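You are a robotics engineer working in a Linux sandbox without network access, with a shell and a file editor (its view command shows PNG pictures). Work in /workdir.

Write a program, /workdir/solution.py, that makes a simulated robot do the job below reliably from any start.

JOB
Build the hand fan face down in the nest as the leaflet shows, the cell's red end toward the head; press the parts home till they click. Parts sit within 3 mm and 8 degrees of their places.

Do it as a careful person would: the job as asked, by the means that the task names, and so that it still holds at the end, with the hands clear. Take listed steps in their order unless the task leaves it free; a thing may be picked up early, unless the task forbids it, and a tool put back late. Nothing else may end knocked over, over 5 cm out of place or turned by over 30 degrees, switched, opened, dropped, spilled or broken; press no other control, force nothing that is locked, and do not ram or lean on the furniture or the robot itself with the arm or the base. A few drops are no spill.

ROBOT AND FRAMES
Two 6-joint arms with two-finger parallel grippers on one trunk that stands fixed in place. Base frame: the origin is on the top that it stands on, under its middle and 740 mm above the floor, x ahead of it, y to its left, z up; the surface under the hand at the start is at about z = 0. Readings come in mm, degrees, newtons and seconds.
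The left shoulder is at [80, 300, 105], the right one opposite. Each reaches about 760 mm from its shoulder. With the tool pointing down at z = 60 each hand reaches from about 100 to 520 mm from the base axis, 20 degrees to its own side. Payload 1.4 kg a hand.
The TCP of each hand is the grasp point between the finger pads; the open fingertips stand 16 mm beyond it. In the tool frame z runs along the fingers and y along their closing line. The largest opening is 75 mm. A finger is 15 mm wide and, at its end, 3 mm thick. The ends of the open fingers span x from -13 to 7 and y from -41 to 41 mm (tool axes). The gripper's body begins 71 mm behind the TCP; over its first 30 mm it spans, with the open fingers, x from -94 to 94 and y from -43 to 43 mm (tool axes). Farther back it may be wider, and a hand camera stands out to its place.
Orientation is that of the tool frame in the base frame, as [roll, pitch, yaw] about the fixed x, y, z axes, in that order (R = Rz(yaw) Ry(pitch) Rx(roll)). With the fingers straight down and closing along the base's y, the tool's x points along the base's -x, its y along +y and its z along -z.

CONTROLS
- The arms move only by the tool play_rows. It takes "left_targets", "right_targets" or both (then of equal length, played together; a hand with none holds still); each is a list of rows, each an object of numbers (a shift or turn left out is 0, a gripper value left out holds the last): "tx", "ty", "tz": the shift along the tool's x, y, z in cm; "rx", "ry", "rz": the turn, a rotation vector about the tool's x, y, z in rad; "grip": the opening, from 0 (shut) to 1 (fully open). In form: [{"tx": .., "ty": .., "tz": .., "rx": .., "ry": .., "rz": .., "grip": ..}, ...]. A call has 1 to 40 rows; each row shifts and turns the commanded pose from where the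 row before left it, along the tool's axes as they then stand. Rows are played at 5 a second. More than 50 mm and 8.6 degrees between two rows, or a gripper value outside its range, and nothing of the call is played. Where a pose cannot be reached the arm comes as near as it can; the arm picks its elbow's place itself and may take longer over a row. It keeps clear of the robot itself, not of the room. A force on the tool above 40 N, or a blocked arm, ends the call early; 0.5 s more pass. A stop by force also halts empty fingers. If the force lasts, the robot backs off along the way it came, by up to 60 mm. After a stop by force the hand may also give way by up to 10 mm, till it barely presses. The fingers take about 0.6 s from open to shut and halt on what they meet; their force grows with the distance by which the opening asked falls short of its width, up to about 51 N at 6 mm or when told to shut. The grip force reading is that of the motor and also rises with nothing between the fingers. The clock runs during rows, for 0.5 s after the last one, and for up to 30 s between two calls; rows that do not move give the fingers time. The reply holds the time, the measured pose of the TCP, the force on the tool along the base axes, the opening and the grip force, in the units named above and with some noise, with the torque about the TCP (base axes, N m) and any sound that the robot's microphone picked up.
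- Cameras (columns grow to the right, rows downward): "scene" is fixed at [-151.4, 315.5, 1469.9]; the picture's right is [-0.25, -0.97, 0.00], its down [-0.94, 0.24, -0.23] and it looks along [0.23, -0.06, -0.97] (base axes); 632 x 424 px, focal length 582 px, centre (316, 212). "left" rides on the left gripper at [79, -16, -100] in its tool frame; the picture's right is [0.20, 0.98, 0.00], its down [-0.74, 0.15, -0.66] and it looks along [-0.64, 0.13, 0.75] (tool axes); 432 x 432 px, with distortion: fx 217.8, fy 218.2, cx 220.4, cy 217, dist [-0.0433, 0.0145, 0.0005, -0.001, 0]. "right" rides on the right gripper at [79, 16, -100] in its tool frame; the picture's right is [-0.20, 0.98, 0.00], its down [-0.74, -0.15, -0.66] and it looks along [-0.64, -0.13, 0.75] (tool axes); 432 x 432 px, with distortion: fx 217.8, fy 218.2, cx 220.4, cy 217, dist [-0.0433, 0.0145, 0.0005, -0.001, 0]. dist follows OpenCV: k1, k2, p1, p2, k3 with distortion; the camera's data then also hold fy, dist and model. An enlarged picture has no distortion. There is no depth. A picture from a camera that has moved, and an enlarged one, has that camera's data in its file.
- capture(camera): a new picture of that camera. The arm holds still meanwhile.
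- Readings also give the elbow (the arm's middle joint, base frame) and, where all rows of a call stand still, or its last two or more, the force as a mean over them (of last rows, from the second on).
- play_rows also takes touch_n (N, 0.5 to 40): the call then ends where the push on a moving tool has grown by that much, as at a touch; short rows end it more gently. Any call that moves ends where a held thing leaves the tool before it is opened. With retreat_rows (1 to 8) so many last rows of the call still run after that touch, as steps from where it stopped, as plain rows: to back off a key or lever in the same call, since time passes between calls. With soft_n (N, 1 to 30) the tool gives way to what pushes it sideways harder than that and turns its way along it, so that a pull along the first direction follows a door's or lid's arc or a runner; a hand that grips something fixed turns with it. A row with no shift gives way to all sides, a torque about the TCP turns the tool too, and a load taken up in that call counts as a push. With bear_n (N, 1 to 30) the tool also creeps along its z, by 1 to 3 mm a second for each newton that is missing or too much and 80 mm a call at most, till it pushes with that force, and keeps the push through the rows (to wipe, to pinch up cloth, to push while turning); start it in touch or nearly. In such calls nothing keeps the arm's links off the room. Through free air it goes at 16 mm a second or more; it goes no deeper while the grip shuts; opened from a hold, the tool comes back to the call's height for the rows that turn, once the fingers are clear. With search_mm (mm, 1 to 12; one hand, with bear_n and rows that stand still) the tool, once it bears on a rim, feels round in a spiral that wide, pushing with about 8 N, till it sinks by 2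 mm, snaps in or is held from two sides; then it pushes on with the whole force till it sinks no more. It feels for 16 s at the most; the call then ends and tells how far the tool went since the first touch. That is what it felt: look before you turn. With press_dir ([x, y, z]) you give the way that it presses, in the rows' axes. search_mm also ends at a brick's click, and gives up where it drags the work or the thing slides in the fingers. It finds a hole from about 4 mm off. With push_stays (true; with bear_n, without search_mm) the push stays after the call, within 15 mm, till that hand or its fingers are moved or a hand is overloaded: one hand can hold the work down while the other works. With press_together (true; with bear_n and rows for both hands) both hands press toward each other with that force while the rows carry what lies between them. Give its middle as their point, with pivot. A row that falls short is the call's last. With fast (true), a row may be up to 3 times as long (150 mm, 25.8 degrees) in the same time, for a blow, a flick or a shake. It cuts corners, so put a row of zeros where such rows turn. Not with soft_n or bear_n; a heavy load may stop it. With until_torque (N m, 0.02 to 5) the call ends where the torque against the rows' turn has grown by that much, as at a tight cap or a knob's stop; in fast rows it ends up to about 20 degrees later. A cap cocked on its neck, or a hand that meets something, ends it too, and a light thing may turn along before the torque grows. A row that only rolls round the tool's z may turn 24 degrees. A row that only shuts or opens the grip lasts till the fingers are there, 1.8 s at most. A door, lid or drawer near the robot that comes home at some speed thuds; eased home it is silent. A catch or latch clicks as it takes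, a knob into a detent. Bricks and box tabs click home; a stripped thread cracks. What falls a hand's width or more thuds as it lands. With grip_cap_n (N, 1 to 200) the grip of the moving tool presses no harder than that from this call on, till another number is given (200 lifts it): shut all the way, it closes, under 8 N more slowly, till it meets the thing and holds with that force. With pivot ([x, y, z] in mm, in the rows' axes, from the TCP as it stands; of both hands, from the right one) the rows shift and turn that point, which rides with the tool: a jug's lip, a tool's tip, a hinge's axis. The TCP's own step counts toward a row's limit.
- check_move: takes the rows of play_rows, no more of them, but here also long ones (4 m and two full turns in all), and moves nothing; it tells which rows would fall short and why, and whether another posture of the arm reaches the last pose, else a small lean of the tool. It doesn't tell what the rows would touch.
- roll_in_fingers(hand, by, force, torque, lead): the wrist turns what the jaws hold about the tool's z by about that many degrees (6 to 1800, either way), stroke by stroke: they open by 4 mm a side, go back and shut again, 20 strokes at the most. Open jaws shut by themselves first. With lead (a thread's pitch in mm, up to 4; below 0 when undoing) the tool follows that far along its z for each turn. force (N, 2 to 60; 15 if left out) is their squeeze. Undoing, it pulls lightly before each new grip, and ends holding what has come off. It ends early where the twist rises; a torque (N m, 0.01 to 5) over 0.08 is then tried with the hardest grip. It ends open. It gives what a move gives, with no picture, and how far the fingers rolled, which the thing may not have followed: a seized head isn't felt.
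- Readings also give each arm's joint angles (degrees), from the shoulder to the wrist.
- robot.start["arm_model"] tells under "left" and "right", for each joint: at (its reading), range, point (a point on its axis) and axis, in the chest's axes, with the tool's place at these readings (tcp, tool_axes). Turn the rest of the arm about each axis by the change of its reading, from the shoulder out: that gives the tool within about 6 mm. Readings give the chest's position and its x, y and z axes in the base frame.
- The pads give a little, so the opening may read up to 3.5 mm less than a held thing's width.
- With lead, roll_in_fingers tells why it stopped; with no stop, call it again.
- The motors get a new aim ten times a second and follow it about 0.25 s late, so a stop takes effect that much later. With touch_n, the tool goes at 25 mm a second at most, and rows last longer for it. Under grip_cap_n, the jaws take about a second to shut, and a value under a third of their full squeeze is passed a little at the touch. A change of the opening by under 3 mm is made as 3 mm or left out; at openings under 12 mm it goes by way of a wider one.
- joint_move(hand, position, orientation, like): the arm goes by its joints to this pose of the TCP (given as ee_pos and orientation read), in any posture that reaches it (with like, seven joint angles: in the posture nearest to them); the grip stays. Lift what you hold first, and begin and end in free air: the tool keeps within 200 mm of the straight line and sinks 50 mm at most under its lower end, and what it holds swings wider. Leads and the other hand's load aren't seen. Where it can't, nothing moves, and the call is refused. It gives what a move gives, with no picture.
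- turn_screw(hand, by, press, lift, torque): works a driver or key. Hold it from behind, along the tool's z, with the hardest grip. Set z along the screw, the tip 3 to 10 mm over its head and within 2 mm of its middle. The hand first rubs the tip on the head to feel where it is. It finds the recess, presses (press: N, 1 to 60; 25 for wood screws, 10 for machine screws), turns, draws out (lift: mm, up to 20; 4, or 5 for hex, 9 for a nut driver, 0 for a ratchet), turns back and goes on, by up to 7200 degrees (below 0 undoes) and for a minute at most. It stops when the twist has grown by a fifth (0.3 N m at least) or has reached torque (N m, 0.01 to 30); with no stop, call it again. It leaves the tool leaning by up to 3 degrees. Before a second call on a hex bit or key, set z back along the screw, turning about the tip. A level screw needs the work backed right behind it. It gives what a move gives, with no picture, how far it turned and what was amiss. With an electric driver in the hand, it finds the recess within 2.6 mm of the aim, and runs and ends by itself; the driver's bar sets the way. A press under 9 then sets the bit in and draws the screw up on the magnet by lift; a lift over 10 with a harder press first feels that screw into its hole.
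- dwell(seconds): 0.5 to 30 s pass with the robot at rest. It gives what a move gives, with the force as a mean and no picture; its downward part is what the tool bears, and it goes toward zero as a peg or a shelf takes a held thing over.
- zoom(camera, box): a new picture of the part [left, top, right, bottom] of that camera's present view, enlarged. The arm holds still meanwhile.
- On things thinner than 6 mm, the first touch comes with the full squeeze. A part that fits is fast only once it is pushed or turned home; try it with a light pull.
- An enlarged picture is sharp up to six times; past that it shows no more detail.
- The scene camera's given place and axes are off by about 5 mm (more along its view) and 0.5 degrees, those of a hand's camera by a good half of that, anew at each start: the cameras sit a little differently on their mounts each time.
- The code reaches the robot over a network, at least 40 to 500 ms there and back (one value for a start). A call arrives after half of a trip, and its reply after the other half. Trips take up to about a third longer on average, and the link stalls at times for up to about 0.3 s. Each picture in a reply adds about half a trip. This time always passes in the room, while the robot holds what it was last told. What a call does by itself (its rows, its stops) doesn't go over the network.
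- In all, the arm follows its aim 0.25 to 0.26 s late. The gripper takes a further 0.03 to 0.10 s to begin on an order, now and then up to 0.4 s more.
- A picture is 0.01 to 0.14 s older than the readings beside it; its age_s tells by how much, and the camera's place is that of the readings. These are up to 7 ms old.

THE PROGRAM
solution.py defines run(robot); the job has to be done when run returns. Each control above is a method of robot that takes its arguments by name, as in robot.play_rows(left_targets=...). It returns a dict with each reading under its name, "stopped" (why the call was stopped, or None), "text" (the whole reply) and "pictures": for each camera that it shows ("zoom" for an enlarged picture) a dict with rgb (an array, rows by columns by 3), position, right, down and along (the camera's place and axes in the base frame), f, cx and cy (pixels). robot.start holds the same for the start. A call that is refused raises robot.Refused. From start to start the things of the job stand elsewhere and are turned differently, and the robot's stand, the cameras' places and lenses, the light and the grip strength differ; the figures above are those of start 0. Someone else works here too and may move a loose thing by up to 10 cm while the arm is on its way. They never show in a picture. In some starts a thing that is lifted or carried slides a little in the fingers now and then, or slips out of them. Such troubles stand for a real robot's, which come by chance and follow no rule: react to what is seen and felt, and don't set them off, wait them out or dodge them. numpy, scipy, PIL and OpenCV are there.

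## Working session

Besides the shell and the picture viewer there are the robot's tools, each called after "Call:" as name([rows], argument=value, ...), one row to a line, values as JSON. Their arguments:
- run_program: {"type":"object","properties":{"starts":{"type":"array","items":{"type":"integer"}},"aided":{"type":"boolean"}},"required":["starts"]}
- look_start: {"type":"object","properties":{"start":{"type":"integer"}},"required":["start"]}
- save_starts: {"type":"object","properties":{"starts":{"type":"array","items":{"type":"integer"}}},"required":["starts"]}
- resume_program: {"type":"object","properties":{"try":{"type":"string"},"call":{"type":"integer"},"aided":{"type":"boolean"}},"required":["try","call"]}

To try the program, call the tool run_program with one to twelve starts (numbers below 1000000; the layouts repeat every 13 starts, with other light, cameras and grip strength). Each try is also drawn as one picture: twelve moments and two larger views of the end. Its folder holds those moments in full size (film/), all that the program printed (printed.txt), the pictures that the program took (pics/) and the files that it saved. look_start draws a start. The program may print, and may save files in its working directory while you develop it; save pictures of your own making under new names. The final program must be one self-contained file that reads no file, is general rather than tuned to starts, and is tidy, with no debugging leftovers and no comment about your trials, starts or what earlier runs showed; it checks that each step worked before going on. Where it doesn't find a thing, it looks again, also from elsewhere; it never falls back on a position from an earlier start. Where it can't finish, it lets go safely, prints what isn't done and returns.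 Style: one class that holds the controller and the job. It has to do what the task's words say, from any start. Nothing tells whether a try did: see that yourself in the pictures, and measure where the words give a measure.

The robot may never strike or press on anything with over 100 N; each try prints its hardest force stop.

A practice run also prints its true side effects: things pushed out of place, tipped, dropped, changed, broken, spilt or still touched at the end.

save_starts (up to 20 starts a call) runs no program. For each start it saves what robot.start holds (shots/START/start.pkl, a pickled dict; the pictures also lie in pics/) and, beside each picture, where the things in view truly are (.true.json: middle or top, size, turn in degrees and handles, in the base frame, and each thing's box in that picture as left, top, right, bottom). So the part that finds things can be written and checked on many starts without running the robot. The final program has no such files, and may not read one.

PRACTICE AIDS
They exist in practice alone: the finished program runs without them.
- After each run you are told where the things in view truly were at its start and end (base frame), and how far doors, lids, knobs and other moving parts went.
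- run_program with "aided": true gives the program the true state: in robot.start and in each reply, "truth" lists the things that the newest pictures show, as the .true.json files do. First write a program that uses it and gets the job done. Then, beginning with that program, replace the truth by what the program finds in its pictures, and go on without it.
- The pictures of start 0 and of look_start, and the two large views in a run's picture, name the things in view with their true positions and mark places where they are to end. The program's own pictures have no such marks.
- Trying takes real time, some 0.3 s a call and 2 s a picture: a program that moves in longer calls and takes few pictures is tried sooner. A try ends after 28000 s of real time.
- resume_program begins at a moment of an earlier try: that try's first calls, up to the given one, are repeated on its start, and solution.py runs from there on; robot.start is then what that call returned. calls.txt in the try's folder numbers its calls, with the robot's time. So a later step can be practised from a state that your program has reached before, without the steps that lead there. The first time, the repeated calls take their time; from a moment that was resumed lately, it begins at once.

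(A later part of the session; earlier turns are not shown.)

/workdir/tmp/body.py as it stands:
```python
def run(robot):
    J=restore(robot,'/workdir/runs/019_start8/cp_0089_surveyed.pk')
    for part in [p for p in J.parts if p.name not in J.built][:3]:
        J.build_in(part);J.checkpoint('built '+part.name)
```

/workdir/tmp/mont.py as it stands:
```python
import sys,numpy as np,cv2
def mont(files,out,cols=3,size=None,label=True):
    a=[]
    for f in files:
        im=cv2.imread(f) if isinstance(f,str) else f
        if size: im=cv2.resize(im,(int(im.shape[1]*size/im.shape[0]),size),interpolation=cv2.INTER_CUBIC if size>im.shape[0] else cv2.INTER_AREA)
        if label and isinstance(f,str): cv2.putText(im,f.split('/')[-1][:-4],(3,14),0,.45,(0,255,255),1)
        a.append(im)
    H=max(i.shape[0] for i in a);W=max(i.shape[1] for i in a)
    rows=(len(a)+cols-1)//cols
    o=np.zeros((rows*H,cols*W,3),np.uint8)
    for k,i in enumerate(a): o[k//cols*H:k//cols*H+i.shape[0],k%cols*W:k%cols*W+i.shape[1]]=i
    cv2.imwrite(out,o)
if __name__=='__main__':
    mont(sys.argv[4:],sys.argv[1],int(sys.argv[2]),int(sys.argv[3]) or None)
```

```bash
cd /workdir; cat src/e_job.py
```

```text
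# ---------------------------------------------------------------- the job


class FanBuilder:
    """Controller of both arms and the job that they do."""

    def __init__(self, robot):
        self.robot = robot
        self.arms = [self.new_arm(side) for side in ("left", "right")]
        self.parts = new_parts()
        self.things = {part.name: part for part in [new_part("pallet", pallet(), 180), *self.parts]}
        self.places = {}
        self.built = {"nest": np.eye(4)}
        self.assembly, self.nest, self.nest_sights = nest(), None, []
        self.mat = np.zeros(mat_points().shape[:2], bool)
        self.sounds = ""
        self.remap()

    def new_arm(self, side):
        start = self.robot.start
        base = np.add(start["arm_model"][side]["point"][0], start["chest position"])[:2]
        arm = SimpleNamespace(side=side, base=base, outward=np.sign(base[1]), lens=start["pictures"][side], load=None,
                              lead=np.zeros(6), play=np.zeros(6), errors=np.zeros(6), calibrated=False)
        arm.given = arm.build = SimpleNamespace(stand=pose([*base, 0]), flange=np.eye(4))
        self.read(arm, start)
        arm.given_mount = arm.mount = inv(tool_pose(arm.given, arm.q)) @ camera_pose(arm.lens)
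        return arm

    # ------------------------------------------------------------ moving

    def read(self, arm, reply):
        T = pose(reply[arm.side + "_ee_pos"], rot("xyz", reply[arm.side + "_orientation"]))
        arm.q, arm.width = joint_angles(arm.given, T), reply[arm.side + "_grip_width"]
        arm.force = np.array(reply[arm.side + "_wrist_force"])

    def joints(self, arm):
        """True joint angles."""
        return arm.q + arm.play + arm.errors

    def hand(self, arm):
        """True pose of the tool."""
        return tool_pose(arm.build, self.joints(arm))

    def play(self, arm, rows, **options):
        reply = self.robot.play_rows(**{arm.side + "_targets": rows}, **options)
        self.read(arm, reply)
        self.heard(reply) #D
        self.sounds += reply["text"]
        return reply

    def command(self, arm, aims, still=0):
        """Plays joint aims (as the motors read them) as rows. The present aim lies arm.lead ahead of the reading."""
        poses = [tool_pose(arm.given, arm.q + arm.lead)]
        for q in aims:
            poses += straight(poses[-1], tool_pose(arm.given, q), 45, 8.3)
        steps = [np.r_[D[:3, 3] / 10, rotvec(D)].tolist() for A, B in zip(poses, poses[1:]) for D in [inv(A) @ B]]
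        rows = [dict(zip(("tx", "ty", "tz", "rx", "ry", "rz"), step)) for step in steps] + [{}] * still
        for first in range(0, len(rows), 40):
            reply = self.play(arm, rows[first:first + 40])
            if reply["stopped"] or "out of reach" in reply["text"]:
                arm.lead = np.zeros(6)
                return False
        arm.lead = aims[-1] - arm.q
        return True

    def follow(self, arm, path):
        """Moves through true joint angles in free air, each joint led by as much as its friction holds it back."""
        aims, lead, before = [], np.zeros(6), self.joints(arm)
        for q in path:
            step, before = q - before, q
            lead = np.clip(lead + step * 8, -FRICTION, FRICTION)
            arm.play = np.where(np.abs(step) > 0.02, -BACKLASH * np.sign(step), arm.play)
            aims.append(q - arm.errors - arm.play + lead)
        done = self.command(arm, aims, still=1)
        arm.lead = lead * done
        return done

    def slide(self, arm, T, step=15):
        return self.follow(arm, [joint_angles(arm.build, P) for P in straight(self.hand(arm), T, step)])

    def settle(self, arm, T, point=(0, 0, TIP), within=(0.6, 0.3, 0.3, 0.5), tries=8):
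        """Brings a point of the tool to where it is at T, using only the joints that move it most finely.

        within: how far off it may stay (mm) for the shoulder and two wrist joints, and (degrees) for the roll."""
        fine = [1, 3, 4, 5]
        for _ in range(tries):
            q, hand = self.joints(arm), self.hand(arm)
            J = jacobian(arm.build, q, apply(hand, point))[:, fine]
            roll = np.degrees(rotvec(inv(hand) @ T)[2])
            roll *= abs(roll) > within[3]
            step = np.linalg.solve(J[:, :3], apply(T, point) - apply(hand, point) - roll * J[:, 3])
            step = np.append(step * (np.abs(step) * np.linalg.norm(J[:, :3], axis=0) > within[:3]), roll)
            print("      settle", apply(T, point) - apply(hand, point), step) #D
            if not step.any():
                return True
            aim = np.zeros(6)
            aim[fine] = 0.85 * step
            lead = FRICTION * np.sign(aim)
            self.command(arm, [arm.q + aim + lead], still=1)
            arm.lead = lead
        return False

    def dipped(self, arm, q, depth):
        """Joint angles at which the shoulder alone has brought the fingertips lower by the depth."""
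        slope = jacobian(arm.build, q, apply(tool_pose(arm.build, q), [0, 0, TIP]))[2, 1]
        return q - np.eye(6)[1] * depth / slope

    def bear(self, arm, T, point, force):
        """Pushes down at a point that rides with the tool: the soft joints are aimed beyond the pose T."""
        q, start = joint_angles(arm.build, T), arm.q + arm.lead
        give = jacobian(arm.build, q, apply(T, point))[2] * -force / STIFFNESS
        aim = q - arm.errors - arm.play + give + np.clip(give, -FRICTION, FRICTION)
        return self.command(arm, np.linspace(start, aim, 2 + int(np.abs(aim - start).max() / 1.2))[1:], still=2)

    def relax(self, arm):
        """Takes the push off, leaving the tool where it is."""
        self.command(arm, np.linspace(arm.q + arm.lead, arm.q, 4)[1:], still=1)

    def grip(self, arm, width):
        q = arm.q
        self.play(arm, [{"grip": float(np.clip(width / 75, 0, 1))}])
        arm.lead = arm.lead + q - arm.q

    # ------------------------------------------------------------ keeping clear

    def remap(self, without=()):
        """Maps the heights of all that is known."""
        self.blocked = behind_mat(self.mat, 415)
        heights = np.float32(self.blocked) * TALL
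        for centre, radius, top in [((0, 0), 50, TALL)] + [(arm.base, 48, 170) for arm in self.arms]:
            cv2.circle(heights, tuple(int(v) for v in (centre - MAP_CORNER)[::-1]), radius, top, -1)
        for shape, T in self.standing(without):
            paint_heights(heights, shape, T)
        self.maps = widened(heights)

    def standing(self, without=()):
        """Shapes and poses of the assembly and the loose things."""
        loose = [(self.things[name].shape, T) for name, T in self.places.items() if name not in without]
        return loose + [(self.assembly, self.nest)] * (self.nest is not None and "nest" not in without)

    def finger_room(self, T, width, margin):
        points = FINGER_POINTS + [0, width / 2, 0]
        return headroom(self.maps[margin], apply(T, np.vstack([points, points * [1, -1, 1]])))

    def body_room(self, arm, q, T, margin):
        return headroom(self.maps[margin], arm_points(arm.build, q, T))

    def airy(self, arm, q, margin):
        """Whether the arm and what it holds are clear of everything by the margin."""
        T, gap = tool_pose(arm.build, q), min(margin, 10)
        if room_in_joints(q) < 1 or min(self.body_room(arm, q, T, margin), self.finger_room(T, arm.width, margin)) < gap:
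            return False
        return arm.load is None or headroom(self.maps[margin], apply(T @ arm.load.pose, arm.load.part.shape.V)) > gap

    def eased(self, arm, T):
        """Joint angles for a pose on the way; where the wrist cannot bend enough, the tool leans outward."""
        return np.minimum(joint_angles(arm.build, T), [np.inf, np.inf, np.inf, 84, np.inf, np.inf])

    def swing(self, arm, a, b):
        """Joint angles from a (left out) to b, the tool keeping to an even slope."""
        heights = [tool_pose(arm.build, q)[2, 3] for q in (a, b)]
        for n in range(int(np.abs(b - a).max() / 9) + 1, 200):
            poses = [tool_pose(arm.build, a + (b - a) * k / n) for k in range(n + 1)]
            for T, z in zip(poses, np.linspace(*heights, n + 1)):
                T[2, 3] = z
            steps = np.array([offset(A, B) for A, B in zip(poses, poses[1:])])
            if np.linalg.norm(steps[:, :3], axis=1).max() < 32 and np.linalg.norm(steps[:, 3:], axis=1).max() < 0.12:
                return [self.eased(arm, T) for T in poses[1:]]

    def drawn_in(self, arm, T, radius):
        out = T[:2, 3] - arm.base
        return self.eased(arm, pose([*(min(0, radius - np.linalg.norm(out)) * unit(out)), 0]) @ T)

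    def route(self, arm, goal, margin):
        """The lowest free way to the goal: up, across (if need be drawn in) and down."""
        ends = [self.hand(arm), goal]
        for height in range(int(min(T[2, 3] for T in ends)), int(max(200, *(T[2, 3] + 13 for T in ends))), 12):
            above = [raised(T, max(0, height - T[2, 3])) for T in ends]
            a, b = (self.eased(arm, T) for T in above)
            if not (self.airy(arm, a, margin) and self.airy(arm, b, margin)):
                continue
            bearings = [a[0], (a[0] + b[0]) / 2, b[0]]
            detours = [[self.drawn_in(arm, T, radius) for T in above] for radius in (320, 260, 200)]
            detours += [[self.eased(arm, self.post(arm, bearing, radius, height)) for bearing in bearings[part]]
                        for part in (slice(1, 2), slice(3)) for radius in (260, 190)]
            for between in ([], *detours):
                stops = [a, *between, b]
                across = [q for pair in zip(stops, stops[1:]) for q in self.swing(arm, *pair)]
                if all(self.airy(arm, q, margin) for q in across):
                    up, down = straight(ends[0], above[0], 20), straight(above[1], goal, 20)
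                    return [self.eased(arm, T) for T in up] + across + [self.eased(arm, T) for T in down[:-1]] + [
                        joint_angles(arm.build, goal)]
        return None

    def post(self, arm, bearing, radius, height, lean=0):
        """The tool pointing down, or leaning outward, square to the arm."""
        return pose([*arm.base, height]) @ spin("z", bearing) @ pose([radius, 0, 0]) @ DOWN @ spin("y", -lean)

    def bearing(self, arm, point):
        return np.degrees(np.arctan2(*(point[:2] - arm.base)[::-1]))

    def travel(self, arm, goal):
        for other in self.arms:
            if other is not arm and not other.parked:
                self.park(other)
        path = self.route(arm, goal, 12) or self.route(arm, goal, 3) or self.route(arm, goal, 0)
        if path is None:
            raise RuntimeError("no free way for the %s arm" % arm.side)
        path = [q for q, before in zip(path, [self.joints(arm)] + path) if np.abs(q - before).max() > 1e-3]
        arm.parked = False
        if path and not self.follow(arm, path):
            raise RuntimeError("the %s arm was stopped on its way" % arm.side)

    def park(self, arm):
        self.travel(arm, self.post(arm, 75 * arm.outward, 200, 130))
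        arm.parked = True

    # ------------------------------------------------------------ looking

    def look(self, arm, point=None, radius=None):
        """An enlarged picture of a ball round the point, or the whole view."""
        lens = arm.lens
        size = lens["rgb"].shape[0]
        centre, half = np.full(2, size / 2), size / 2
        if point is not None:
            X = apply(inv(self.hand(arm) @ arm.mount), point)
            ray = X[:2] / max(X[2], 1)
            half = int(np.clip(lens["f"] * radius / max(X[2], 1) * np.sqrt(1 + ray @ ray), size / 12, size / 2))
            centre = np.clip(ray * lens["f"] + [lens["cx"], lens["cy"]], half, size - half).astype(int)
        picture = self.robot.zoom(camera=arm.side, box=[int(v) for v in (*centre - half, *centre + half)])
        picture = picture["pictures"]["zoom"]
        q = joint_angles(arm.given, camera_pose(picture) @ inv(arm.given_mount))
        arm.lead, arm.q = arm.lead + arm.q - q, q
        view = as_view(picture, self.hand(arm) @ arm.mount)
        view.screens = [(gripper(arm.width, 1.0), self.hand(arm))]
        return view

    def overhead(self, point=None, radius=None):
        """The scene camera's picture of the surroundings of a point, or its whole view."""
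        lens = self.robot.start["pictures"]["scene"]
        size = np.array(lens["rgb"].shape[1::-1])
        centre = half = size / 2
        if point is not None:
            view = as_view(lens, camera_pose(lens))
            half = size * np.clip(radius * pixels_per_mm(view, point) / size[1], 1 / 12, 1 / 2)
            centre = np.clip(project(view, point), half, size - half)
        picture = self.robot.zoom(camera="scene", box=[int(v) for v in (*centre - half, *centre + half)])
        return as_view(picture["pictures"]["zoom"], camera_pose(picture["pictures"]["zoom"]))

    def note_mat(self, view, reach):
        """Marks where the view shows bare mat."""
        points = mat_points()
        uv = project(view, points)
        near = np.linalg.norm(points - view.T[:3, 3], axis=-1) < reach
        self.mat |= near & inside(view, uv) & (sample(np.float32(green(view)), uv.clip(-9, 9999)) > 0.9)

    # ------------------------------------------------------------ the nest, and what it tells of the arms

    def spot_nest(self, view, look):
        """Searches a wide view for the nest and checks the best guesses in enlarged ones."""
        guesses = []
        for point in grid([120, 320], range(-400, 401, 200), [0]):
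            if inside(view, project(view, point)):
                poses = [pose(point) @ spin("z", a) @ pose([0, 60, 0]) for a in range(0, 360, 6)]
                guesses += [fit([(view, self.assembly)], T, [9, 9, 5, 1, 1, 5], 5, count=400)
                            for T in search(view, self.assembly, poses, 115, 3, keep=2)]
        for T, *_ in sorted(guesses, key=lambda g: -g[1])[:3]:
            near = look(apply(T, [0, -60, 10]), 140)
            T, met, _ = fit([(near, self.assembly)], T, [9, 9, 12, 1, 1, 5], 5)
            print("nest guess", T[:3, 3], heading(T), met) #D
            if met > 0.45:
                return pose(ground(near, project(near, T[:3, 3])), rot("z", heading(T)))
        return None

    def measure_mount(self, arm):
        """Finds how the camera sits on the hand from the outlines of the fingers."""
        sights = []
        for width in (10, 70):
            self.grip(arm, width)
            for y in {0} if width < 20 else {-width / 2, width / 2}:
                view = self.look(arm, apply(self.hand(arm), [0, y, 8]), 20)
                view.T, view.screens = arm.mount, []
                shape = solid(fingers(arm.width, sections=FINGER[:4]))
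                shape.sharp[:] = False
                sights.append((view, shape))
        fits = [fit(sights, pose(depth * arm.mount[:3, 2]), [6, 4, 6, 0.25, 0.25, 0.25], 2.5, expected=np.eye(4))
                for depth in (-8, 0, 8)]
        T, met, _ = max(fits, key=lambda f: f[1])
        print("mount", arm.side, offset(np.eye(4), T).round(3), met) #D
        arm.mount = inv(T) @ arm.mount

    def viewpoints(self, arm, count):
        """Joint angles, as unlike as may be, from which the hand's camera has the nest in view."""
        random = np.random.default_rng(0)
        corners = apply(self.nest, grid([-50, 50], [-165, 45], [10]))
        found = []
        for b, r, z, *turns in random.uniform((-35, 150, 95, -15, -20, -70), (35, 400, 170, 15, 20, 70), (2500, 6)):
            T = self.post(arm, self.bearing(arm, corners.mean(0)) + b, r, z) @ spin("xyz", turns)
            X = apply(inv(T @ arm.mount), corners)
            rays, q = X[:, :2] / np.maximum(X[:, 2:], 1), joint_angles(arm.build, T)
            in_view = np.abs(rays).max() < 0.9 and rays[:, 1].max() < 0.45 and X[:, 2].mean() < 420
            if in_view and room_in_joints(q) > 4 and self.airy(arm, q, 21):
                found.append(q)
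        if len(found) < count:
            raise RuntimeError("the %s hand cannot get a view of the nest" % arm.side)
        found = np.array(found)
        marks = np.c_[found[:, 1:3], found[:, 1:4].sum(1), found[:, 4:]] / [30, 40, 20, 15, 50]
        chosen = [np.argmin(np.linalg.norm(marks - marks.mean(0), axis=1))]
        while len(chosen) < count:
            chosen.append(np.argmax(np.linalg.norm(marks[:, None] - marks[chosen], axis=2).min(1)))
        return found[chosen[:1] + sorted(chosen[1:], key=lambda k: found[k, 5])]

    def calibrate(self, arm):
        """Looks at the nest from several postures to learn the errors of the arm's readings."""
        for q in self.viewpoints(arm, 7):
            self.travel(arm, tool_pose(arm.build, q))
            if not arm.calibrated:
                self.measure_mount(arm)
                arm.calibrated = True
            known = sum(sight[0] is arm for sight in self.nest_sights)
            view = self.look(arm, apply(self.nest, [0, -60, 10]), 115 if known else 150)
            guesses = search(view, self.assembly, [self.nest @ spin("z", a) for a in (-6, -3, 0, 3, 6)],
                             20 if known else 55, 2)
            fits = [fit([(view, self.assembly)], T, [20, 20, 20, 4, 4, 4], 5) for T in guesses]
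            T, met, spread = max(fits, key=lambda f: f[1], default=(None, 0, None))
            if met > 0.4:
                weight = np.linalg.cholesky(np.linalg.inv(1.5 * spread + spread_of([0.5, 0.5, 0.4, 0.1, 0.1, 0.1]))).T
                self.nest_sights.append((arm, arm.q + arm.play, inv(view.T) @ T, weight))
                self.solve_errors()
        print(arm.side, "errors", arm.errors, "flange", arm.build.flange[:3, 3], "sights", len(self.nest_sights)) #D
        if sum(sight[0] is arm for sight in self.nest_sights) < 3:
            raise RuntimeError("the %s hand's camera does not recognise the nest" % arm.side)
        self.remap()

    def solve_errors(self):
        """Joint errors, builds and the nest's pose that agree best with all sights of the nest."""
        arms = [arm for arm in self.arms if arm.calibrated]
        sigma = np.r_[0.7, 0.7, 1, 2, 2, 2, 0.7, 0.4, 1.2, np.radians([0.25] * 3), 2, 2, 3, 0.7, 0.7]

        def adopt(x):
            self.nest = pose([x[0], x[1], 0], rot("z", x[2]))
            for arm, values in zip(arms, x[3:].reshape(len(arms), -1) * sigma):
                arm.errors = values[:6]
                arm.build = SimpleNamespace(stand=arm.given.stand @ pose(values[12:15], rot("xy", values[15:])),
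                                            flange=pose(values[6:9], turn(values[9:12])))

        def misses(x):
            adopt(x)
            return np.concatenate([x[3:]] + [
                weight @ offset(self.nest, tool_pose(arm.build, q + arm.errors) @ arm.mount @ seen)
                for arm, q, seen, weight in self.nest_sights])

        start = np.r_[self.nest[:2, 3], heading(self.nest), np.zeros(len(sigma) * len(arms))]
        adopt(least_squares(misses, start, loss="soft_l1", f_scale=2.5).x)

    def get_ready(self):
        """Draws the hands back from the leaflet, finds the nest and gets to know both arms."""
        for arm in self.arms:
            self.slide(arm, self.post(arm, 0, 185, 130), 30)
            arm.parked = True
        for arm in self.arms:
            self.park(arm)
        view = self.overhead()
        rough = self.nest = self.spot_nest(view, self.overhead)
        if rough is None:
            raise RuntimeError("the nest is not to be seen")
        self.note_mat(view, np.inf)
        self.remap()
        self.arms.sort(key=lambda arm: np.linalg.norm(arm.base - self.nest[:2, 3]))
        for arm in self.arms:
            self.calibrate(arm)
        self.mat[:] = False
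        view.T = self.nest @ inv(rough) @ view.T
        self.note_mat(view, np.inf)
        self.remap()
```

```bash
cd /workdir; cat src/f_find.py src/g_plan.py
```

```text
    # ------------------------------------------------------------ finding the parts

    def blobs(self, view):
        """Patches on the mat that nothing known accounts for, the largest first."""
        uv = np.stack(np.meshgrid(*map(np.arange, view.size)), -1)
        floor = ground(view, uv)
        scale = view.f / max(np.linalg.norm(floor[len(uv) // 2, len(uv) // 2] - view.T[:3, 3]), 1)
        brush = round_kernel(int(np.clip(2.5 * scale, 2, 8)))
        hidden = np.zeros(uv.shape[:2], np.uint8)
        hidden[[0, -1]] = hidden[:, [0, -1]] = 1
        for shape, T in view.screens:
            hidden |= silhouette(view, shape, T)
        known = np.uint8((self.maps[6][cells(floor)] == TALL) | (np.linalg.norm(floor - view.T[:3, 3], axis=-1) > 700))
        for shape, T in self.standing():
            known |= silhouette(view, shape, T)
        dark = view.smooth.max(2) < 110
        for arm in self.arms:
            known |= dark & (np.abs(floor[..., :2] - arm.base) < (42, 106)).all(-1)
        hidden, known = cv2.dilate(hidden, round_kernel(3)), cv2.dilate(known, brush)
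        odd = cv2.morphologyEx(np.uint8(~green(view)) & ~(hidden | known), cv2.MORPH_OPEN, np.ones((2, 2)))
        count, labels, stats, _ = cv2.connectedComponentsWithStats(cv2.morphologyEx(odd, cv2.MORPH_CLOSE, brush))
        found = []
        for k in 1 + np.flatnonzero(stats[1:, 4] > 20):
            mask = np.uint8(labels == k)
            centre, size = cv2.minEnclosingCircle(cv2.findNonZero(mask))
            point = ground(view, centre, 8)
            scale = pixels_per_mm(view, point)
            border = cv2.dilate(mask, round_kernel(2)) > mask
            if 6 < size / scale < 130 and stats[k, 4] / scale ** 2 > 60 and known[border].mean() < 0.45:
                found.append(SimpleNamespace(mask=mask > 0, centre=centre, point=point, radius=size / scale,
                                             cut=hidden[border].mean()))
        return sorted(found, key=lambda blob: -blob.radius)

    def locate(self, view, part, poses, radius, sigma=(5, 5, 1.5, 1, 1, 6), screens=()):
        """The best fit of a part near one of the poses, and the share of its edges met."""
        cell = max(0.7, part.radius / 35, 1.3 * part.shape.gleam)
        fits = [fit([(view, part.shape)], T, sigma, 1.2 * cell, screens, count=600)[:2]
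                for T in search(view, part.shape, poses, radius, cell, screens)]
        fits = [(T, met) for T, met in fits if part.red is None or redness(view, apply(T, part.red)) > 0.1]
        return max(fits, key=lambda f: f[1], default=(None, 0))

    def lying_at(self, part, point, rest, height):
        """Poses of a part at rest with its middle over the point, turned every way."""
        middle = apply(rest, part.middle)
        period = part.period if rest[2, 2] > 0.9 else 360
        step = 15 if period == 15 else int(np.clip(150 / part.radius, 4, 10))
        return [pose([*point[:2], height]) @ spin("z", a) @ pose([*-middle[:2], 0]) @ rest for a in range(0, period, step)]

    def identify(self, view, blob):
        """Which thing the blob is, and its pose."""
        best = (0, None, None)
        bare = green(view)
        for part in self.things.values():
            if part.name in self.built or not 0.6 < part.radius / blob.radius < 2:
                continue
            for rest in part.rests:
                point = ground(view, blob.centre, apply(rest, part.middle)[2])
                poses = self.lying_at(part, point, rest, 0)
                T, met = self.locate(view, part, poses, 5 + 0.3 * part.radius, screens=self.fixed())
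                if met < 0.3:
                    continue
                covered = silhouette(view, part.shape, T)
                if not covered.any():
                    continue
                hull = cv2.fillConvexPoly(covered * 0, cv2.convexHull(cv2.findNonZero(covered)), 1)
                explained = cv2.dilate(hull, round_kernel(5))[blob.mask].mean()
                filled = 1 - bare[covered > 0].mean()
                print("   ", part.name, "%.2f %.2f %.2f z%.1f" % (met, explained, filled, T[2, 3] - rest[2, 3])) #D
                if met > 0.42 and explained > 0.7 and filled > 0.3 and abs(T[2, 3] - rest[2, 3]) < 9:
                    best = max(best, (met + explained + filled / 2, part.name, T), key=lambda b: b[0])
        return best

    def fixed(self):
        return [(self.assembly, self.nest)]

    def scan(self, arm, tried):
        """Takes a wide look and a close one at everything new in it."""
        view = self.look(arm)
        self.note_mat(view, 650)
        self.remap()
        self.keep(view, "wide") #D
        for blob in self.blobs(view):
            if blob.cut > 0.03 or sum(np.linalg.norm(blob.point - point) < 12 for point in tried) > 1:
                continue
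            near = self.look(arm, blob.point, 1.25 * blob.radius + 15)
            self.keep(near, "blob") #D
            print("  blob", blob.point, round(blob.radius, 1)) #D
            tried.append(blob.point)
            for close in self.blobs(near):
                if np.linalg.norm(close.point - blob.point) < blob.radius:
                    score, name, T = self.identify(near, close)
                    if name and (name not in self.places or score > self.things[name].score):
                        self.places[name], self.things[name].score = T, score
                        self.things[name].level = min(self.things[name].rests, key=lambda r: abs(r[2, 2] - T[2, 2]))[2, 3]
                        print("found", name, T[:3, 3], round(heading(T)), round(score, 2)) #D
                    break
        if "pallet" in self.places:
            self.scan_pallet(arm, view)
        self.remap()

    def scan_pallet(self, arm, view):
        for point in apply(self.places["pallet"], grid(PEDESTALS, [0], [14])):
            taken = any(np.linalg.norm(T[:3, 3] - point) < 10 for T in self.places.values())
            missing = [part for part in self.missing() if part.name in ("cooler tile", "driver board", "wire loop")]
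            if taken or not missing or not unscreened(view, point + grid([-20, 20], [-20, 20], [0])).all():
                continue
            near = self.look(arm, point, 30)
            fits = [(*self.locate(near, part, self.lying_at(part, point, np.eye(4), 14), 8), part) for part in missing]
            T, met, part = max(fits, key=lambda f: f[1])
            print("  pedestal", [(f[2].name, round(f[1], 2)) for f in fits]) #D
            if met > 0.46:
                self.places[part.name], part.score, part.level = T, np.inf, 14

    def missing(self):
        return [part for part in self.parts if part.name not in self.places and part.name not in self.built]

    def survey(self):
        """Sweeps the hands' cameras over the bench till all parts are found."""
        tried = []
        for arm in self.arms:
            bearings = np.arange(-60, 101, 26) * arm.outward
            posts = [self.post(arm, b, 170, 150) for b in bearings] + [self.post(arm, b, 250, 220, 24) for b in bearings[::-1]]
            for T in posts:
                if arm is not self.arms[0] and not self.missing():
                    return
                if self.airy(arm, joint_angles(arm.build, T), 12):
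                    self.travel(arm, T)
                    self.scan(arm, tried)

    # ------------------------------------------------------------ choosing hand and grasp

    def comfort(self, arm, T, opening):
        """How much room the arm has at a pose: 0 where it cannot be taken, 1 where there is plenty."""
        q = joint_angles(arm.build, T)
        joints = min(room_in_joints(q), room_in_joints(self.eased(arm, raised(T, 45))))
        if joints < 2.5:
            return 0
        body = next((share for margin, share in ((21, 1), (12, 0.8), (6, 0.4))
                     if self.body_room(arm, q, T, margin) > 6), 0)
        tips = body and next((share for margin, share in ((6, 1), (3, 0.9), (1, 0.5))
                              if self.finger_room(T, opening, margin) > 1), 0)
        return body * tips * min(1, 0.6 + joints / 25) * (1 - abs(q[5]) / 900)

    def best_turn(self, arm, part, T, grasp, opening):
        """The most comfortable of the poses that look the same as T, for this grasp."""
        turns = part.turns if T[2, 2] > 0.9 else [np.eye(4)]
        return max(((self.comfort(arm, T @ S @ grasp.pose, opening), T @ S) for S in turns), key=lambda o: o[0])

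    def seat_of(self, part):
        return self.built[part.host] @ pose(part.seat)

    def puts(self, part):
        """Hands and grasps that can bring the part to its seat, with their comfort and the seat's turn."""
        self.remap(without=(part.name, "nest"))
        options = [(arm, grasp, *self.best_turn(arm, part, self.nest @ self.seat_of(part), grasp, grasp.width + 5))
                   for arm in self.arms for grasp in part.grasps]
        self.remap(without=(part.name,))
        return [(arm, grasp, ease * (1 - grasp.lean / 60), seat) for arm, grasp, ease, seat in options if ease]

    def direct(self, part, T, puts):
        """The best way from the pose T straight into the seat."""
        options = [SimpleNamespace(ease=ease * pick, arm=arm, grasp=grasp, start=start, seat=inv(self.nest) @ seat)
                   for arm, grasp, ease, seat in puts if T[2, 2] > 0.9
                   for pick, start in [self.best_turn(arm, part, T, grasp, grasp.opening)] if pick]
        return max(options, key=lambda o: o.ease, default=None)

    def side_grasps(self, part, leans):
        """Grasps across a part that lies on its side, leaning toward its top."""
        lying, middle = part.rests[1], apply(part.rests[1], [0, 0, 6])
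        grasps = [grasp for a, way in ((90, 1), (270, -1))
                  for grasp in holds(middle - [0, 0, 2], part.grasps[0].width, (a,), way * np.array(leans))]
        for grasp in grasps:
            grasp.pose = inv(lying) @ grasp.pose
        return grasps

    def free_spots(self, part):
        """Bare places on the mat for a part, the handiest first."""
        bare = ndimage.binary_closing(self.mat, iterations=8) & (self.maps[0][::MAT_CELL, ::MAT_CELL] == 0)
        room = ndimage.distance_transform_edt(bare)[::5, ::5] * MAT_CELL - part.radius
        points = mat_points()[::5, ::5]
        merit = np.minimum(room, 50) * 4 - np.abs(np.linalg.norm(points[..., :2] - self.arms[0].base, axis=-1) - 270)
        merit -= 0.2 * np.linalg.norm(points - self.places[part.name][:3, 3], axis=-1)
        return points[room > 12][np.argsort(-merit[room > 12])]

    def relay(self, part, puts):
        """The best way to a spot on the mat from which the part gets on: upright, or in reach of a good grasp."""
        T, upright = self.places[part.name], part.rests[0]
        if T[2, 2] > 0.9:
            ways = [([leaning(g, lean) for g in part.grasps if not g.lean for lean in (0, 15, -15, 28, -28)], upright,
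                     upright)]
        else:
            ways = [(self.side_grasps(part, [31]), spin("x", 26), upright),
                    (self.side_grasps(part, [0, 15, -15, 30, -30]), part.rests[1], part.rests[1])]
        for grasps, held, rest in ways:
            picks = [SimpleNamespace(ease=ease * (1 - grasp.lean / 90), arm=arm, grasp=grasp, start=start, seat=None)
                     for arm in self.arms for grasp in grasps
                     for ease, start in [self.best_turn(arm, part, T, grasp, grasp.opening)] if ease]
            for way in sorted(picks, key=lambda o: -o.ease)[:6]:
                if self.choose_spot(part, way, held, rest, puts):
                    return way
        return None

    def choose_spot(self, part, way, held, rest, puts):
        """Adds to a way the pose in which the part is let go and the one in which it comes to rest."""
        options = []
        for spot in self.free_spots(part):
            if len(options) > 25:
                break
            for a in range(0, 360, 30):
                place = pose(spot) @ spin("z", a) @ pose([*-apply(rest, part.middle)[:2], 0])
                low = raised(place @ held, -apply(held, part.shape.V)[:, 2].min())
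                ease = self.comfort(way.arm, low @ way.grasp.pose, way.grasp.opening)
                if ease > 0.5 and rest[2, 2] > 0.9:
                    onward = self.direct(part, place @ rest, puts)
                    options += [(ease * onward.ease, low, place @ rest)] if onward else []
                elif ease > 0.5:
                    onward = max(self.comfort(self.arms[0], place @ rest @ grasp.pose, grasp.opening)
                                 for grasp in self.side_grasps(part, [31]))
                    options += [(ease * onward, low, place @ rest)] if onward else []
        if options:
            _, way.low, way.rest = max(options, key=lambda o: o[0])
        return bool(options)

    def plan(self, part):
        puts = self.puts(part)
        way = self.direct(part, self.places[part.name], puts) or self.relay(part, puts)
        self.remap()
        if way is None:
            raise RuntimeError("no grasp reaches the " + part.name)
        return way
```

```bash
cd /workdir; cat src/h_move.py dev/devlib.py dev/res.sh dev/tools.py
```

```text
    # ------------------------------------------------------------ taking and setting down

    def sight(self, arm, part):
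        """The pose of a loose part in a close look, if it still lies about where it was."""
        T = self.places[part.name]
        view = self.look(arm, apply(T, part.middle), part.radius + 14)
        self.keep(view, "sight " + part.name) #D
        poses = [pose(T[:3, 3], rot("z", a) @ T[:3, :3]) for a in (-4, 0, 4)]
        for P in poses:
            P[2, 3] = part.level
        seen, met = self.locate(view, part, poses, 12, (4, 4, 0.8, 0.5, 0.5, 4), self.fixed())
        print("  sight", None if seen is None else offset(T, seen) * [1, 1, 1, 57, 57, 57], seen is not None and seen[2, 3] - part.level, met) #D
        return seen if met > 0.45 else None

    def regard(self, arm, view, sigma):
        """Updates the pose of the held part from a picture; tells whether the part was seen."""
        part, hand = arm.load.part, self.hand(arm)
        expected, spread = hand @ arm.load.pose, spread_of(sigma, hand)
        guesses = [expected] + search(view, part.shape, [expected], 4, max(0.5, 1.3 * part.shape.gleam), keep=2)
        fits = [fit([(view, part.shape)], T, spread, 0.6, expected=expected) for T in guesses]
        T, met, _ = max(fits, key=lambda f: f[1])
        print("  in hand", offset(arm.load.pose, inv(hand) @ T) * [1, 1, 1, 57, 57, 57], np.array([f[1] for f in fits])) #D
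        if met > 0.35:
            arm.load.pose = inv(hand) @ T
        return met > 0.35

    def look_at_load(self, arm, more=8):
        part = arm.load.part
        return self.look(arm, apply(self.hand(arm) @ arm.load.pose, part.middle), part.radius + more)

    def pick(self, part, way):
        """Takes the part; tells whether it is in the fingers."""
        arm, grasp = way.arm, way.grasp
        self.places[part.name] = T = way.start
        depth = apply(T, part.shape.V)[:, 2].max() - apply(T @ grasp.pose, [0, 0, TIP])[2] + grasp.lean / 9
        self.grip(arm, grasp.opening)
        self.travel(arm, raised(T @ grasp.pose, depth + 18))
        seen = self.sight(arm, part)
        if seen is None:
            del self.places[part.name]
            return False
        self.places[part.name], goal = seen, seen @ grasp.pose
        self.slide(arm, raised(goal, depth + 3))
        self.settle(arm, raised(goal, depth + 3), within=(2, 0.7, 0.7, 1.5), tries=3)
        self.slide(arm, raised(goal, 1), 6)
        self.settle(arm, goal, within=(0.35, 0.6, 0.6, 2), tries=5)
        before = self.hand(arm)
        self.grip(arm, 0)
        print("  grip", arm.width, grasp.width, "off", offset(goal, before)[:3], offset(goal, self.hand(arm))[:3]) #D
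        if not -5 < arm.width - grasp.width < 3:
            self.grip(arm, grasp.opening)
            self.slide(arm, raised(goal, depth + 18))
            return False
        held = inv(before) @ seen
        held[1, 3] = inv(grasp.pose)[1, 3]
        arm.load = SimpleNamespace(part=part, grasp=grasp, pose=held)
        del self.places[part.name]
        self.remap()
        self.slide(arm, raised(self.hand(arm), 22), 8)
        view = self.look_at_load(arm)
        self.keep(view, "held " + part.name) #D
        self.regard(arm, view, (0.6, 0.3, 0.5, 1, 2, 2))
        return True

    def let_go(self, arm, width, rise):
        self.grip(arm, min(width, 75))
        arm.load = None
        self.slide(arm, raised(self.hand(arm), rise), 8)

    def set_down(self, part, way):
        arm = way.arm
        goal = way.low @ inv(arm.load.pose)
        self.travel(arm, raised(goal, 15))
        self.slide(arm, raised(goal, 1.5), 5)
        self.follow(arm, [self.dipped(arm, self.joints(arm), self.hand(arm)[2, 3] - goal[2, 3] + 0.8)])
        self.relax(arm)
        self.let_go(arm, way.grasp.opening + 4, 30)
        self.places[part.name], part.level = way.rest, way.rest[2, 3]
        self.remap()

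    # ------------------------------------------------------------ fitting parts in

    def nest_in(self, view, screens):
        """The nest's pose as this picture shows it, which takes out what is left of the arm's errors."""
        middle = pose(apply(inv(self.nest), ground(view, view.size / 2, 30)))
        shape = joined([(self.assembly, inv(middle))])
        expected = self.nest @ middle
        guesses = [expected] + search(view, shape, [expected], 5, 0.7, screens, keep=1)
        fits = [fit([(view, shape)], T, [1.5, 1.5, 1, 0.25, 0.25, 0.4], 1, screens, expected, 2500) for T in guesses]
        T, met, _ = max(fits, key=lambda f: f[1])
        print("  nest", offset(expected, T) * [1, 1, 1, 57, 57, 57], np.array([f[1] for f in fits])) #D
        return T @ inv(middle)

    def insert(self, part, way):
        """Brings the held part into its seat, as deep as the fingers can go, and lets go."""
        arm = way.arm

        def above(height):
            return raised(nest @ way.seat, height) @ inv(arm.load.pose)

        def gap():
            return (inv(way.seat) @ inv(nest) @ self.hand(arm) @ arm.load.pose)[:3, 3]

        nest = self.nest
        self.travel(arm, above(part.entry + 9))
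        view = self.look_at_load(arm, 28)
        self.keep(view, "hover " + part.name) #D
        self.regard(arm, view, (0.15, 0.1, 0.15, 0.3, 0.5, 0.5))
        nest = self.nest_in(view, [(part.shape, self.hand(arm) @ arm.load.pose)])
        self.drawn(view, [(self.assembly, nest), (part.shape, self.hand(arm) @ arm.load.pose)], "hover " + part.name) #D
        point = arm.load.pose[:3, 3]
        start = tool_pose(arm.build, self.dipped(arm, joint_angles(arm.build, above(part.entry - 0.5)), -2.5))
        self.slide(arm, start, 5)
        self.settle(arm, start, point)
        print("  start", gap()) #D
        self.follow(arm, [self.dipped(arm, self.joints(arm), gap()[2] - max(part.entry - 2.5, part.short))])
        print("  dipped", gap()) #D
        if part.entry - part.short > 3.5:
            self.slide(arm, above(part.short), 3)
            print("  slid", gap()) #D
        if not part.short:
            for force in (4, 10, 18, 26):
                self.bear(arm, above(0), point, force)
                print("  bear", force, gap(), arm.force) #D
        self.relax(arm)
        print("  relaxed", gap(), arm.width) #D
        self.let_go(arm, way.grasp.width + 4, 22)

    def inspect(self, arm, part, seat):
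        """The pose, in the nest's frame, of a part that should be in its seat."""
        view = self.look(arm, apply(self.nest @ seat, part.middle), part.radius + 25)
        nest = self.nest_in(view, [(part.shape, self.nest @ seat)])
        expected, screens = nest @ seat, [(self.assembly, nest)]
        fits = [fit([(view, part.shape)], raised(expected, height), [0.4, 0.4, 3, 2, 2, 2], 1, screens, expected)
                for height in (0, 2, 4)]
        T, met, _ = max(fits, key=lambda f: f[1])
        self.keep(view, "placed " + part.name) #D
        self.drawn(view, [(self.assembly, nest), (part.shape, T)], "placed " + part.name) #D
        print("  placed", offset(seat, inv(nest) @ T) * [1, 1, 1, 57, 57, 57], np.array([f[1] for f in fits])) #D
        return inv(nest) @ T

    def push(self, arm, part, seat, holds_):
        """Presses a part home with the fingertips."""
        self.remap(without=("nest",))
        _, T, hold = max(((*self.best_turn(arm, part, self.nest @ seat, hold, hold.width), hold) for hold in holds_),
                         key=lambda o: o[0])
        self.remap()
        goal = T @ hold.pose
        self.grip(arm, hold.width)
        self.travel(arm, raised(goal, 16))
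        nest = self.nest_in(self.look(arm, apply(goal, [0, 0, TIP]), 50), [(part.shape, T)])
        goal = nest @ inv(self.nest) @ goal
        self.slide(arm, raised(goal, 6), 5)
        self.settle(arm, raised(goal, 6), within=(1, 0.5, 0.5, 2))
        self.slide(arm, raised(goal, -0.5), 3)
        for force in (4, 10, 18, 26):
            self.bear(arm, goal, (0, 0, TIP), force)
            print("  push", force, offset(goal, self.hand(arm))[:3], arm.force) #D
        self.relax(arm)
        self.slide(arm, raised(self.hand(arm), 22), 8)

    def build_in(self, part):
        for _ in range(6):
            if part.name not in self.places:
                self.survey()
            way = self.plan(part)
            print("plan", part.name, way.arm.side, "direct" if way.seat is not None else "relay", round(way.ease, 2), way.grasp.lean) #D
            if not self.pick(part, way):
                continue
            if way.seat is None:
                self.set_down(part, way)
                continue
            self.checkpoint("holding " + part.name, way) #D
            self.insert(part, way)
            T = self.inspect(way.arm, part, way.seat)
            if part.short or len(part.presses) > 1 or part.name == "frame":
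                for holds_ in part.presses:
                    self.push(way.arm, part, way.seat, holds_)
                T = self.inspect(way.arm, part, way.seat)
            self.built[part.name] = pose(T[:3, 3], rot("z", heading(T) if part.period == 360 else heading(T)))
            self.assembly = joined([(self.assembly, np.eye(4)), (part.shape, self.built[part.name])])
            self.remap()
            return
        raise RuntimeError("could not take the " + part.name)


import json, os, pickle, time, re, sys
np.set_printoptions(precision=2,suppress=True,linewidth=170)
NAMES={'front housing':'front housing','ceramic cooler tile':'cooler tile','round grille':'grille','copper heat sink':'heat sink','small motor':'motor','small rotor':'rotor','bare frame':'frame','driver board':'driver board','banded cell':'cell','cell clamp':'cell clamp','wire loop':'wire loop','open back shell':'back shell','trim ring':'trim ring','parts pallet':'pallet'}
def save(name,view,**extra):
    os.makedirs('my',exist_ok=True)
    cv2.imwrite(f'my/{name}.png',view.rgb[...,::-1])
    json.dump(dict(f=view.f,cx=view.c[0]+.5,cy=view.c[1]+.5,cam=view.T)|extra,open(f'my/{name}.json','w'),default=lambda x:x.tolist())
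def start_no(): return int(re.search(r'start(\d+)',os.getcwd()).group(1))
def truth():
    j=json.load(open(f'/workdir/shots/{start_no()%13}/pics/000_scene.true.json'));return {NAMES.get(t['name'],t['name']):t for t in j['things']}
_print=print
def print(*a,show=False):
    with open('log.txt','a') as f: _print(*[round(x,2) if isinstance(x,float) else x for x in a],file=f)
    if show: _print(*a)
class Counted:
    def __init__(s,r,n=0): s.r,s.n,s.start,s.Refused=r,n,r.start,r.Refused
    def __getattr__(s,k):
        f=getattr(s.r,k)
        def g(**kw): s.n+=1;return f(**kw)
        return g
def keep(self,view,name,**extra):
    if view.screens: extra|=dict(hand=view.screens[0][1],w=min(self.arms,key=lambda a:np.linalg.norm(self.hand(a)[:3,3]-view.T[:3,3])).width)
    save('%04d_%s'%(self.robot.n,name.replace(' ','_')),view,**extra)
def heard(self,reply):
    odd=[l for l in reply['text'].split('\n') if l and not re.match(r'(time|left_|right_|chest|\w+ joints allow)',l)]
    if odd or reply['stopped']: print('  #%d'%self.robot.n,reply['stopped'] or '',' | '.join(odd)[:260])
def checkpoint(self,name,way=None):
    d={k:v for k,v in self.__dict__.items() if k not in('robot','maps','blocked','parts','things','assembly')}
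    d['way']=way;d['notes']={n:{k:v for k,v in vars(p).items() if k in('score','level')} for n,p in self.things.items()}
    pickle.dump((self.robot.n,d,self.robot.start),open('cp_%04d_%s.pk'%(self.robot.n,name.replace(' ','_')),'wb'));print('== checkpoint',self.robot.n,name,'t %.0f'%(time.time()-T0))
def drawn(self,view,items,name):
    im=cv2.resize(view.rgb[...,::-1],None,fx=1.5,fy=1.5,interpolation=cv2.INTER_CUBIC)
    for k,(sh,T) in enumerate(items):
        e,s=visible(view,sh,T,[i for i in items if i[0] is not sh],[1500,400][k>0])
        for p in (project(view,apply(T,on_edges(sh,e,s)[0]))+.5)*1.5-.5: cv2.circle(im,tuple(np.int32(p*16)),12,[(0,255,255),(0,0,255)][k>0],-1,cv2.LINE_AA,4)
    os.makedirs('ov',exist_ok=True);cv2.imwrite('ov/%04d_%s.jpg'%(self.robot.n,name.replace(' ','_')),im)
FanBuilder.drawn=drawn
T0=time.time()
FanBuilder.keep,FanBuilder.heard,FanBuilder.checkpoint=keep,heard,checkpoint
def restore(robot,path):
    n,d,start=pickle.load(open(path,'rb'));R=Counted(robot,n);R.start=start;J=FanBuilder(R);J.__dict__.update(d)
    for n,p in J.things.items(): vars(p).update(J.notes[n])
    for A in J.arms:
        if A.load: A.load.part=J.things[A.load.part.name]
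    J.assembly=joined([(nest() if k=='nest' else J.things[k].shape,T) for k,T in J.built.items()]);J.remap();return J
#!/bin/sh
# res.sh checkpoint.pk nparts : resume body building the next nparts
cat > /workdir/tmp/body.py <<X
def run(robot):
    J=restore(robot,'$(realpath $1)')
    for part in [p for p in J.parts if p.name not in J.built][:$2]:
        J.build_in(part);J.checkpoint('built '+part.name)
X
/workdir/mk tmp/body.py
import json,glob,sys,pickle,inspect,os,time
for _f in sorted(glob.glob('/workdir/src/[a-d]_*.py')): exec(open(_f).read())
sys.path.insert(0,'/workdir/tmp')
from mont import mont
np.set_printoptions(precision=2,suppress=True,linewidth=170)
def load(path):
    path=path.removesuffix('.png');j=json.load(open(path+'.json'))
    j={k:np.array(v) if isinstance(v,list) and k!='truth' else v for k,v in j.items()}
    j['rgb']=cv2.imread(path+'.png')[...,::-1].copy();v=as_view(j,j['cam'] if 'cam' in j else camera_pose(j));v.j=j;v.name=path;return v
def truth(s):
    j=json.load(open(f'/workdir/shots/{s%13}/pics/000_scene.true.json'));return {t['name']:t for t in j['things']}
def overlay(v,items,zoom=2,crop=True,count=1500,screens=(),pad=12):
    uvs=[]
    for sh,T in items:
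        e,s=visible(v,sh,T,[i for i in items if i[0] is not sh]+list(screens),count); uvs.append(project(v,apply(T,on_edges(sh,e,s)[0])))
    uv=np.vstack(uvs);lo=np.zeros(2);hi=v.size
    if crop and len(uv): lo=np.maximum(uv.min(0)-pad,0).astype(int);hi=np.minimum(uv.max(0)+pad,v.size).astype(int)
    lo=np.int32(lo);im=v.rgb[lo[1]:hi[1],lo[0]:hi[0],::-1]
    if zoom>20: zoom=zoom/max(im.shape[:2])
    im=cv2.resize(im,None,fx=zoom,fy=zoom,interpolation=cv2.INTER_CUBIC)
    for k,uv in enumerate(uvs):
        for p in (uv-lo+.5)*zoom-.5: cv2.circle(im,tuple(np.int32(p*16)),14,[(0,0,255),(0,255,255),(255,0,255),(255,255,0)][k%4],-1,cv2.LINE_AA,4)
    return im
def rectify(v,T,x0,x1,y0,y1,px=10,grid=5):
    X,Y=np.meshgrid(np.arange(x0,x1,1/px),np.arange(y1,y0,-1/px))
    uv=project(v,apply(T,np.stack([X,Y,0*X],-1))).astype(np.float32)
    im=cv2.remap(v.rgb,uv[...,0],uv[...,1],cv2.INTER_CUBIC)[...,::-1].copy();g=im.copy()
    for x in range(int(np.ceil(x0/grid))*grid,int(x1)+1,grid):
        u=int(round((x-x0)*px));cv2.line(g,(u,0),(u,9999),(0,255,255),1);cv2.putText(im,str(x),(u+1,10),0,.35,(0,0,255),1)
    for y in range(int(np.ceil(y0/grid))*grid,int(y1)+1,grid):
        u=int(round((y1-y)*px));cv2.line(g,(0,u),(9999,u),(0,255,255),1);cv2.putText(im,str(y),(0,u-2),0,.35,(0,0,255),1)
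    return cv2.addWeighted(im,.75,g,.25,0)
def truepose(t,z=None):
    return pose(np.array(t['centre'])*[1,1,0]+[0,0,t['foot_top_z'][0] if z is None else z],rot('z',t['yaw']))
_solid=solid
def solid(m,plain=()): return _solid(*m) if isinstance(m,tuple) else _solid(m,plain)
def defaults(f): return {k:float(p.default) for k,p in inspect.signature(f).parameters.items()}
def bundle(build,P,data,free,spreads=(3,2,1.5,1.2,1.2),psig=1.0,count=1500):
    """data: list of dict(v,T,sigma,screens,T0); joint fit of params and poses"""
    P=dict(P);P0=dict(P);n=len(free)
    for d in data:d.setdefault('T0',d['T'].copy())
    for spread in spreads:
        sh=solid(build(**P));dV=[(solid(build(**(P|{k:P[k]+.01}))).V-sh.V)/.01 for k in free]
        H=np.eye(n)/psig**2;b=np.array([P0[k]-P[k] for k in free])/psig**2;back=[]
        for d in data:
            v=d['v'];d['T'],d['q'],_=fit([(v,sh)],d['T'],d['sigma'],d.get('screens',()),(spread,),d['T0'],count);T=d['T']
            e,s=visible(v,sh,T,d.get('screens',()),count)
            if len(e)<10:continue
            X,al=on_edges(sh,e,s);X=apply(T,X);uv,nm=lines(v,X,al@T[:3,:3].T);off,w=match(v,uv,nm,spread,sh.gleam*pixels_per_mm(v,T[:3,3]));w=w/(spread**2+2*off**2)
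            J=slopes(v,X,nm,T[:3,3]);E=sh.edges[e]
            K=np.stack([((D[E[:,0]]*(1-s[:,None])+D[E[:,1]]*s[:,None])@T[:3,:3].T*J[:,:3]).sum(1) for D in dV],1)
            firm=np.linalg.inv(spread_of(d['sigma']))
            A=firm+J.T@(J*w[:,None]);a=J.T@(off*w)+firm@offset(T,d['T0']);B=J.T@(K*w[:,None])
            H+=K.T@(K*w[:,None])-B.T@np.linalg.solve(A,B);b+=K.T@(off*w)-B.T@np.linalg.solve(A,a);back.append((d,A,a,B))
        st=np.linalg.solve(H,b)
        for k,x in zip(free,st):P[k]+=x
        for d,A,a,B in back: d['T']=nudged(d['T'],np.linalg.solve(A,a-B@st))
    sd=np.sqrt(np.diag(np.linalg.inv(H)))
    print(' '.join(f'{k}={P[k]:.2f}'+(f'(±{s:.2f})' if s>.08 else '')+',' for k,s in zip(free,sd)));print('q',np.array([d['q'] for d in data]))
    return P
def locate(v,sh,T,sigma,radius,cell=.7,yaws=(0,),screens=(),keep=4,spreads=(6,4,2.5,1.5,1.2)):
    c=search(v,sh,[pose(T[:3,3],rot('z',a)@T[:3,:3]) for a in yaws],radius,cell,screens,keep)
    if not c: return T,0
    return max((fit([(v,sh)],C,sigma,screens,spreads)[:2] for C in c),key=lambda r:r[1])
```

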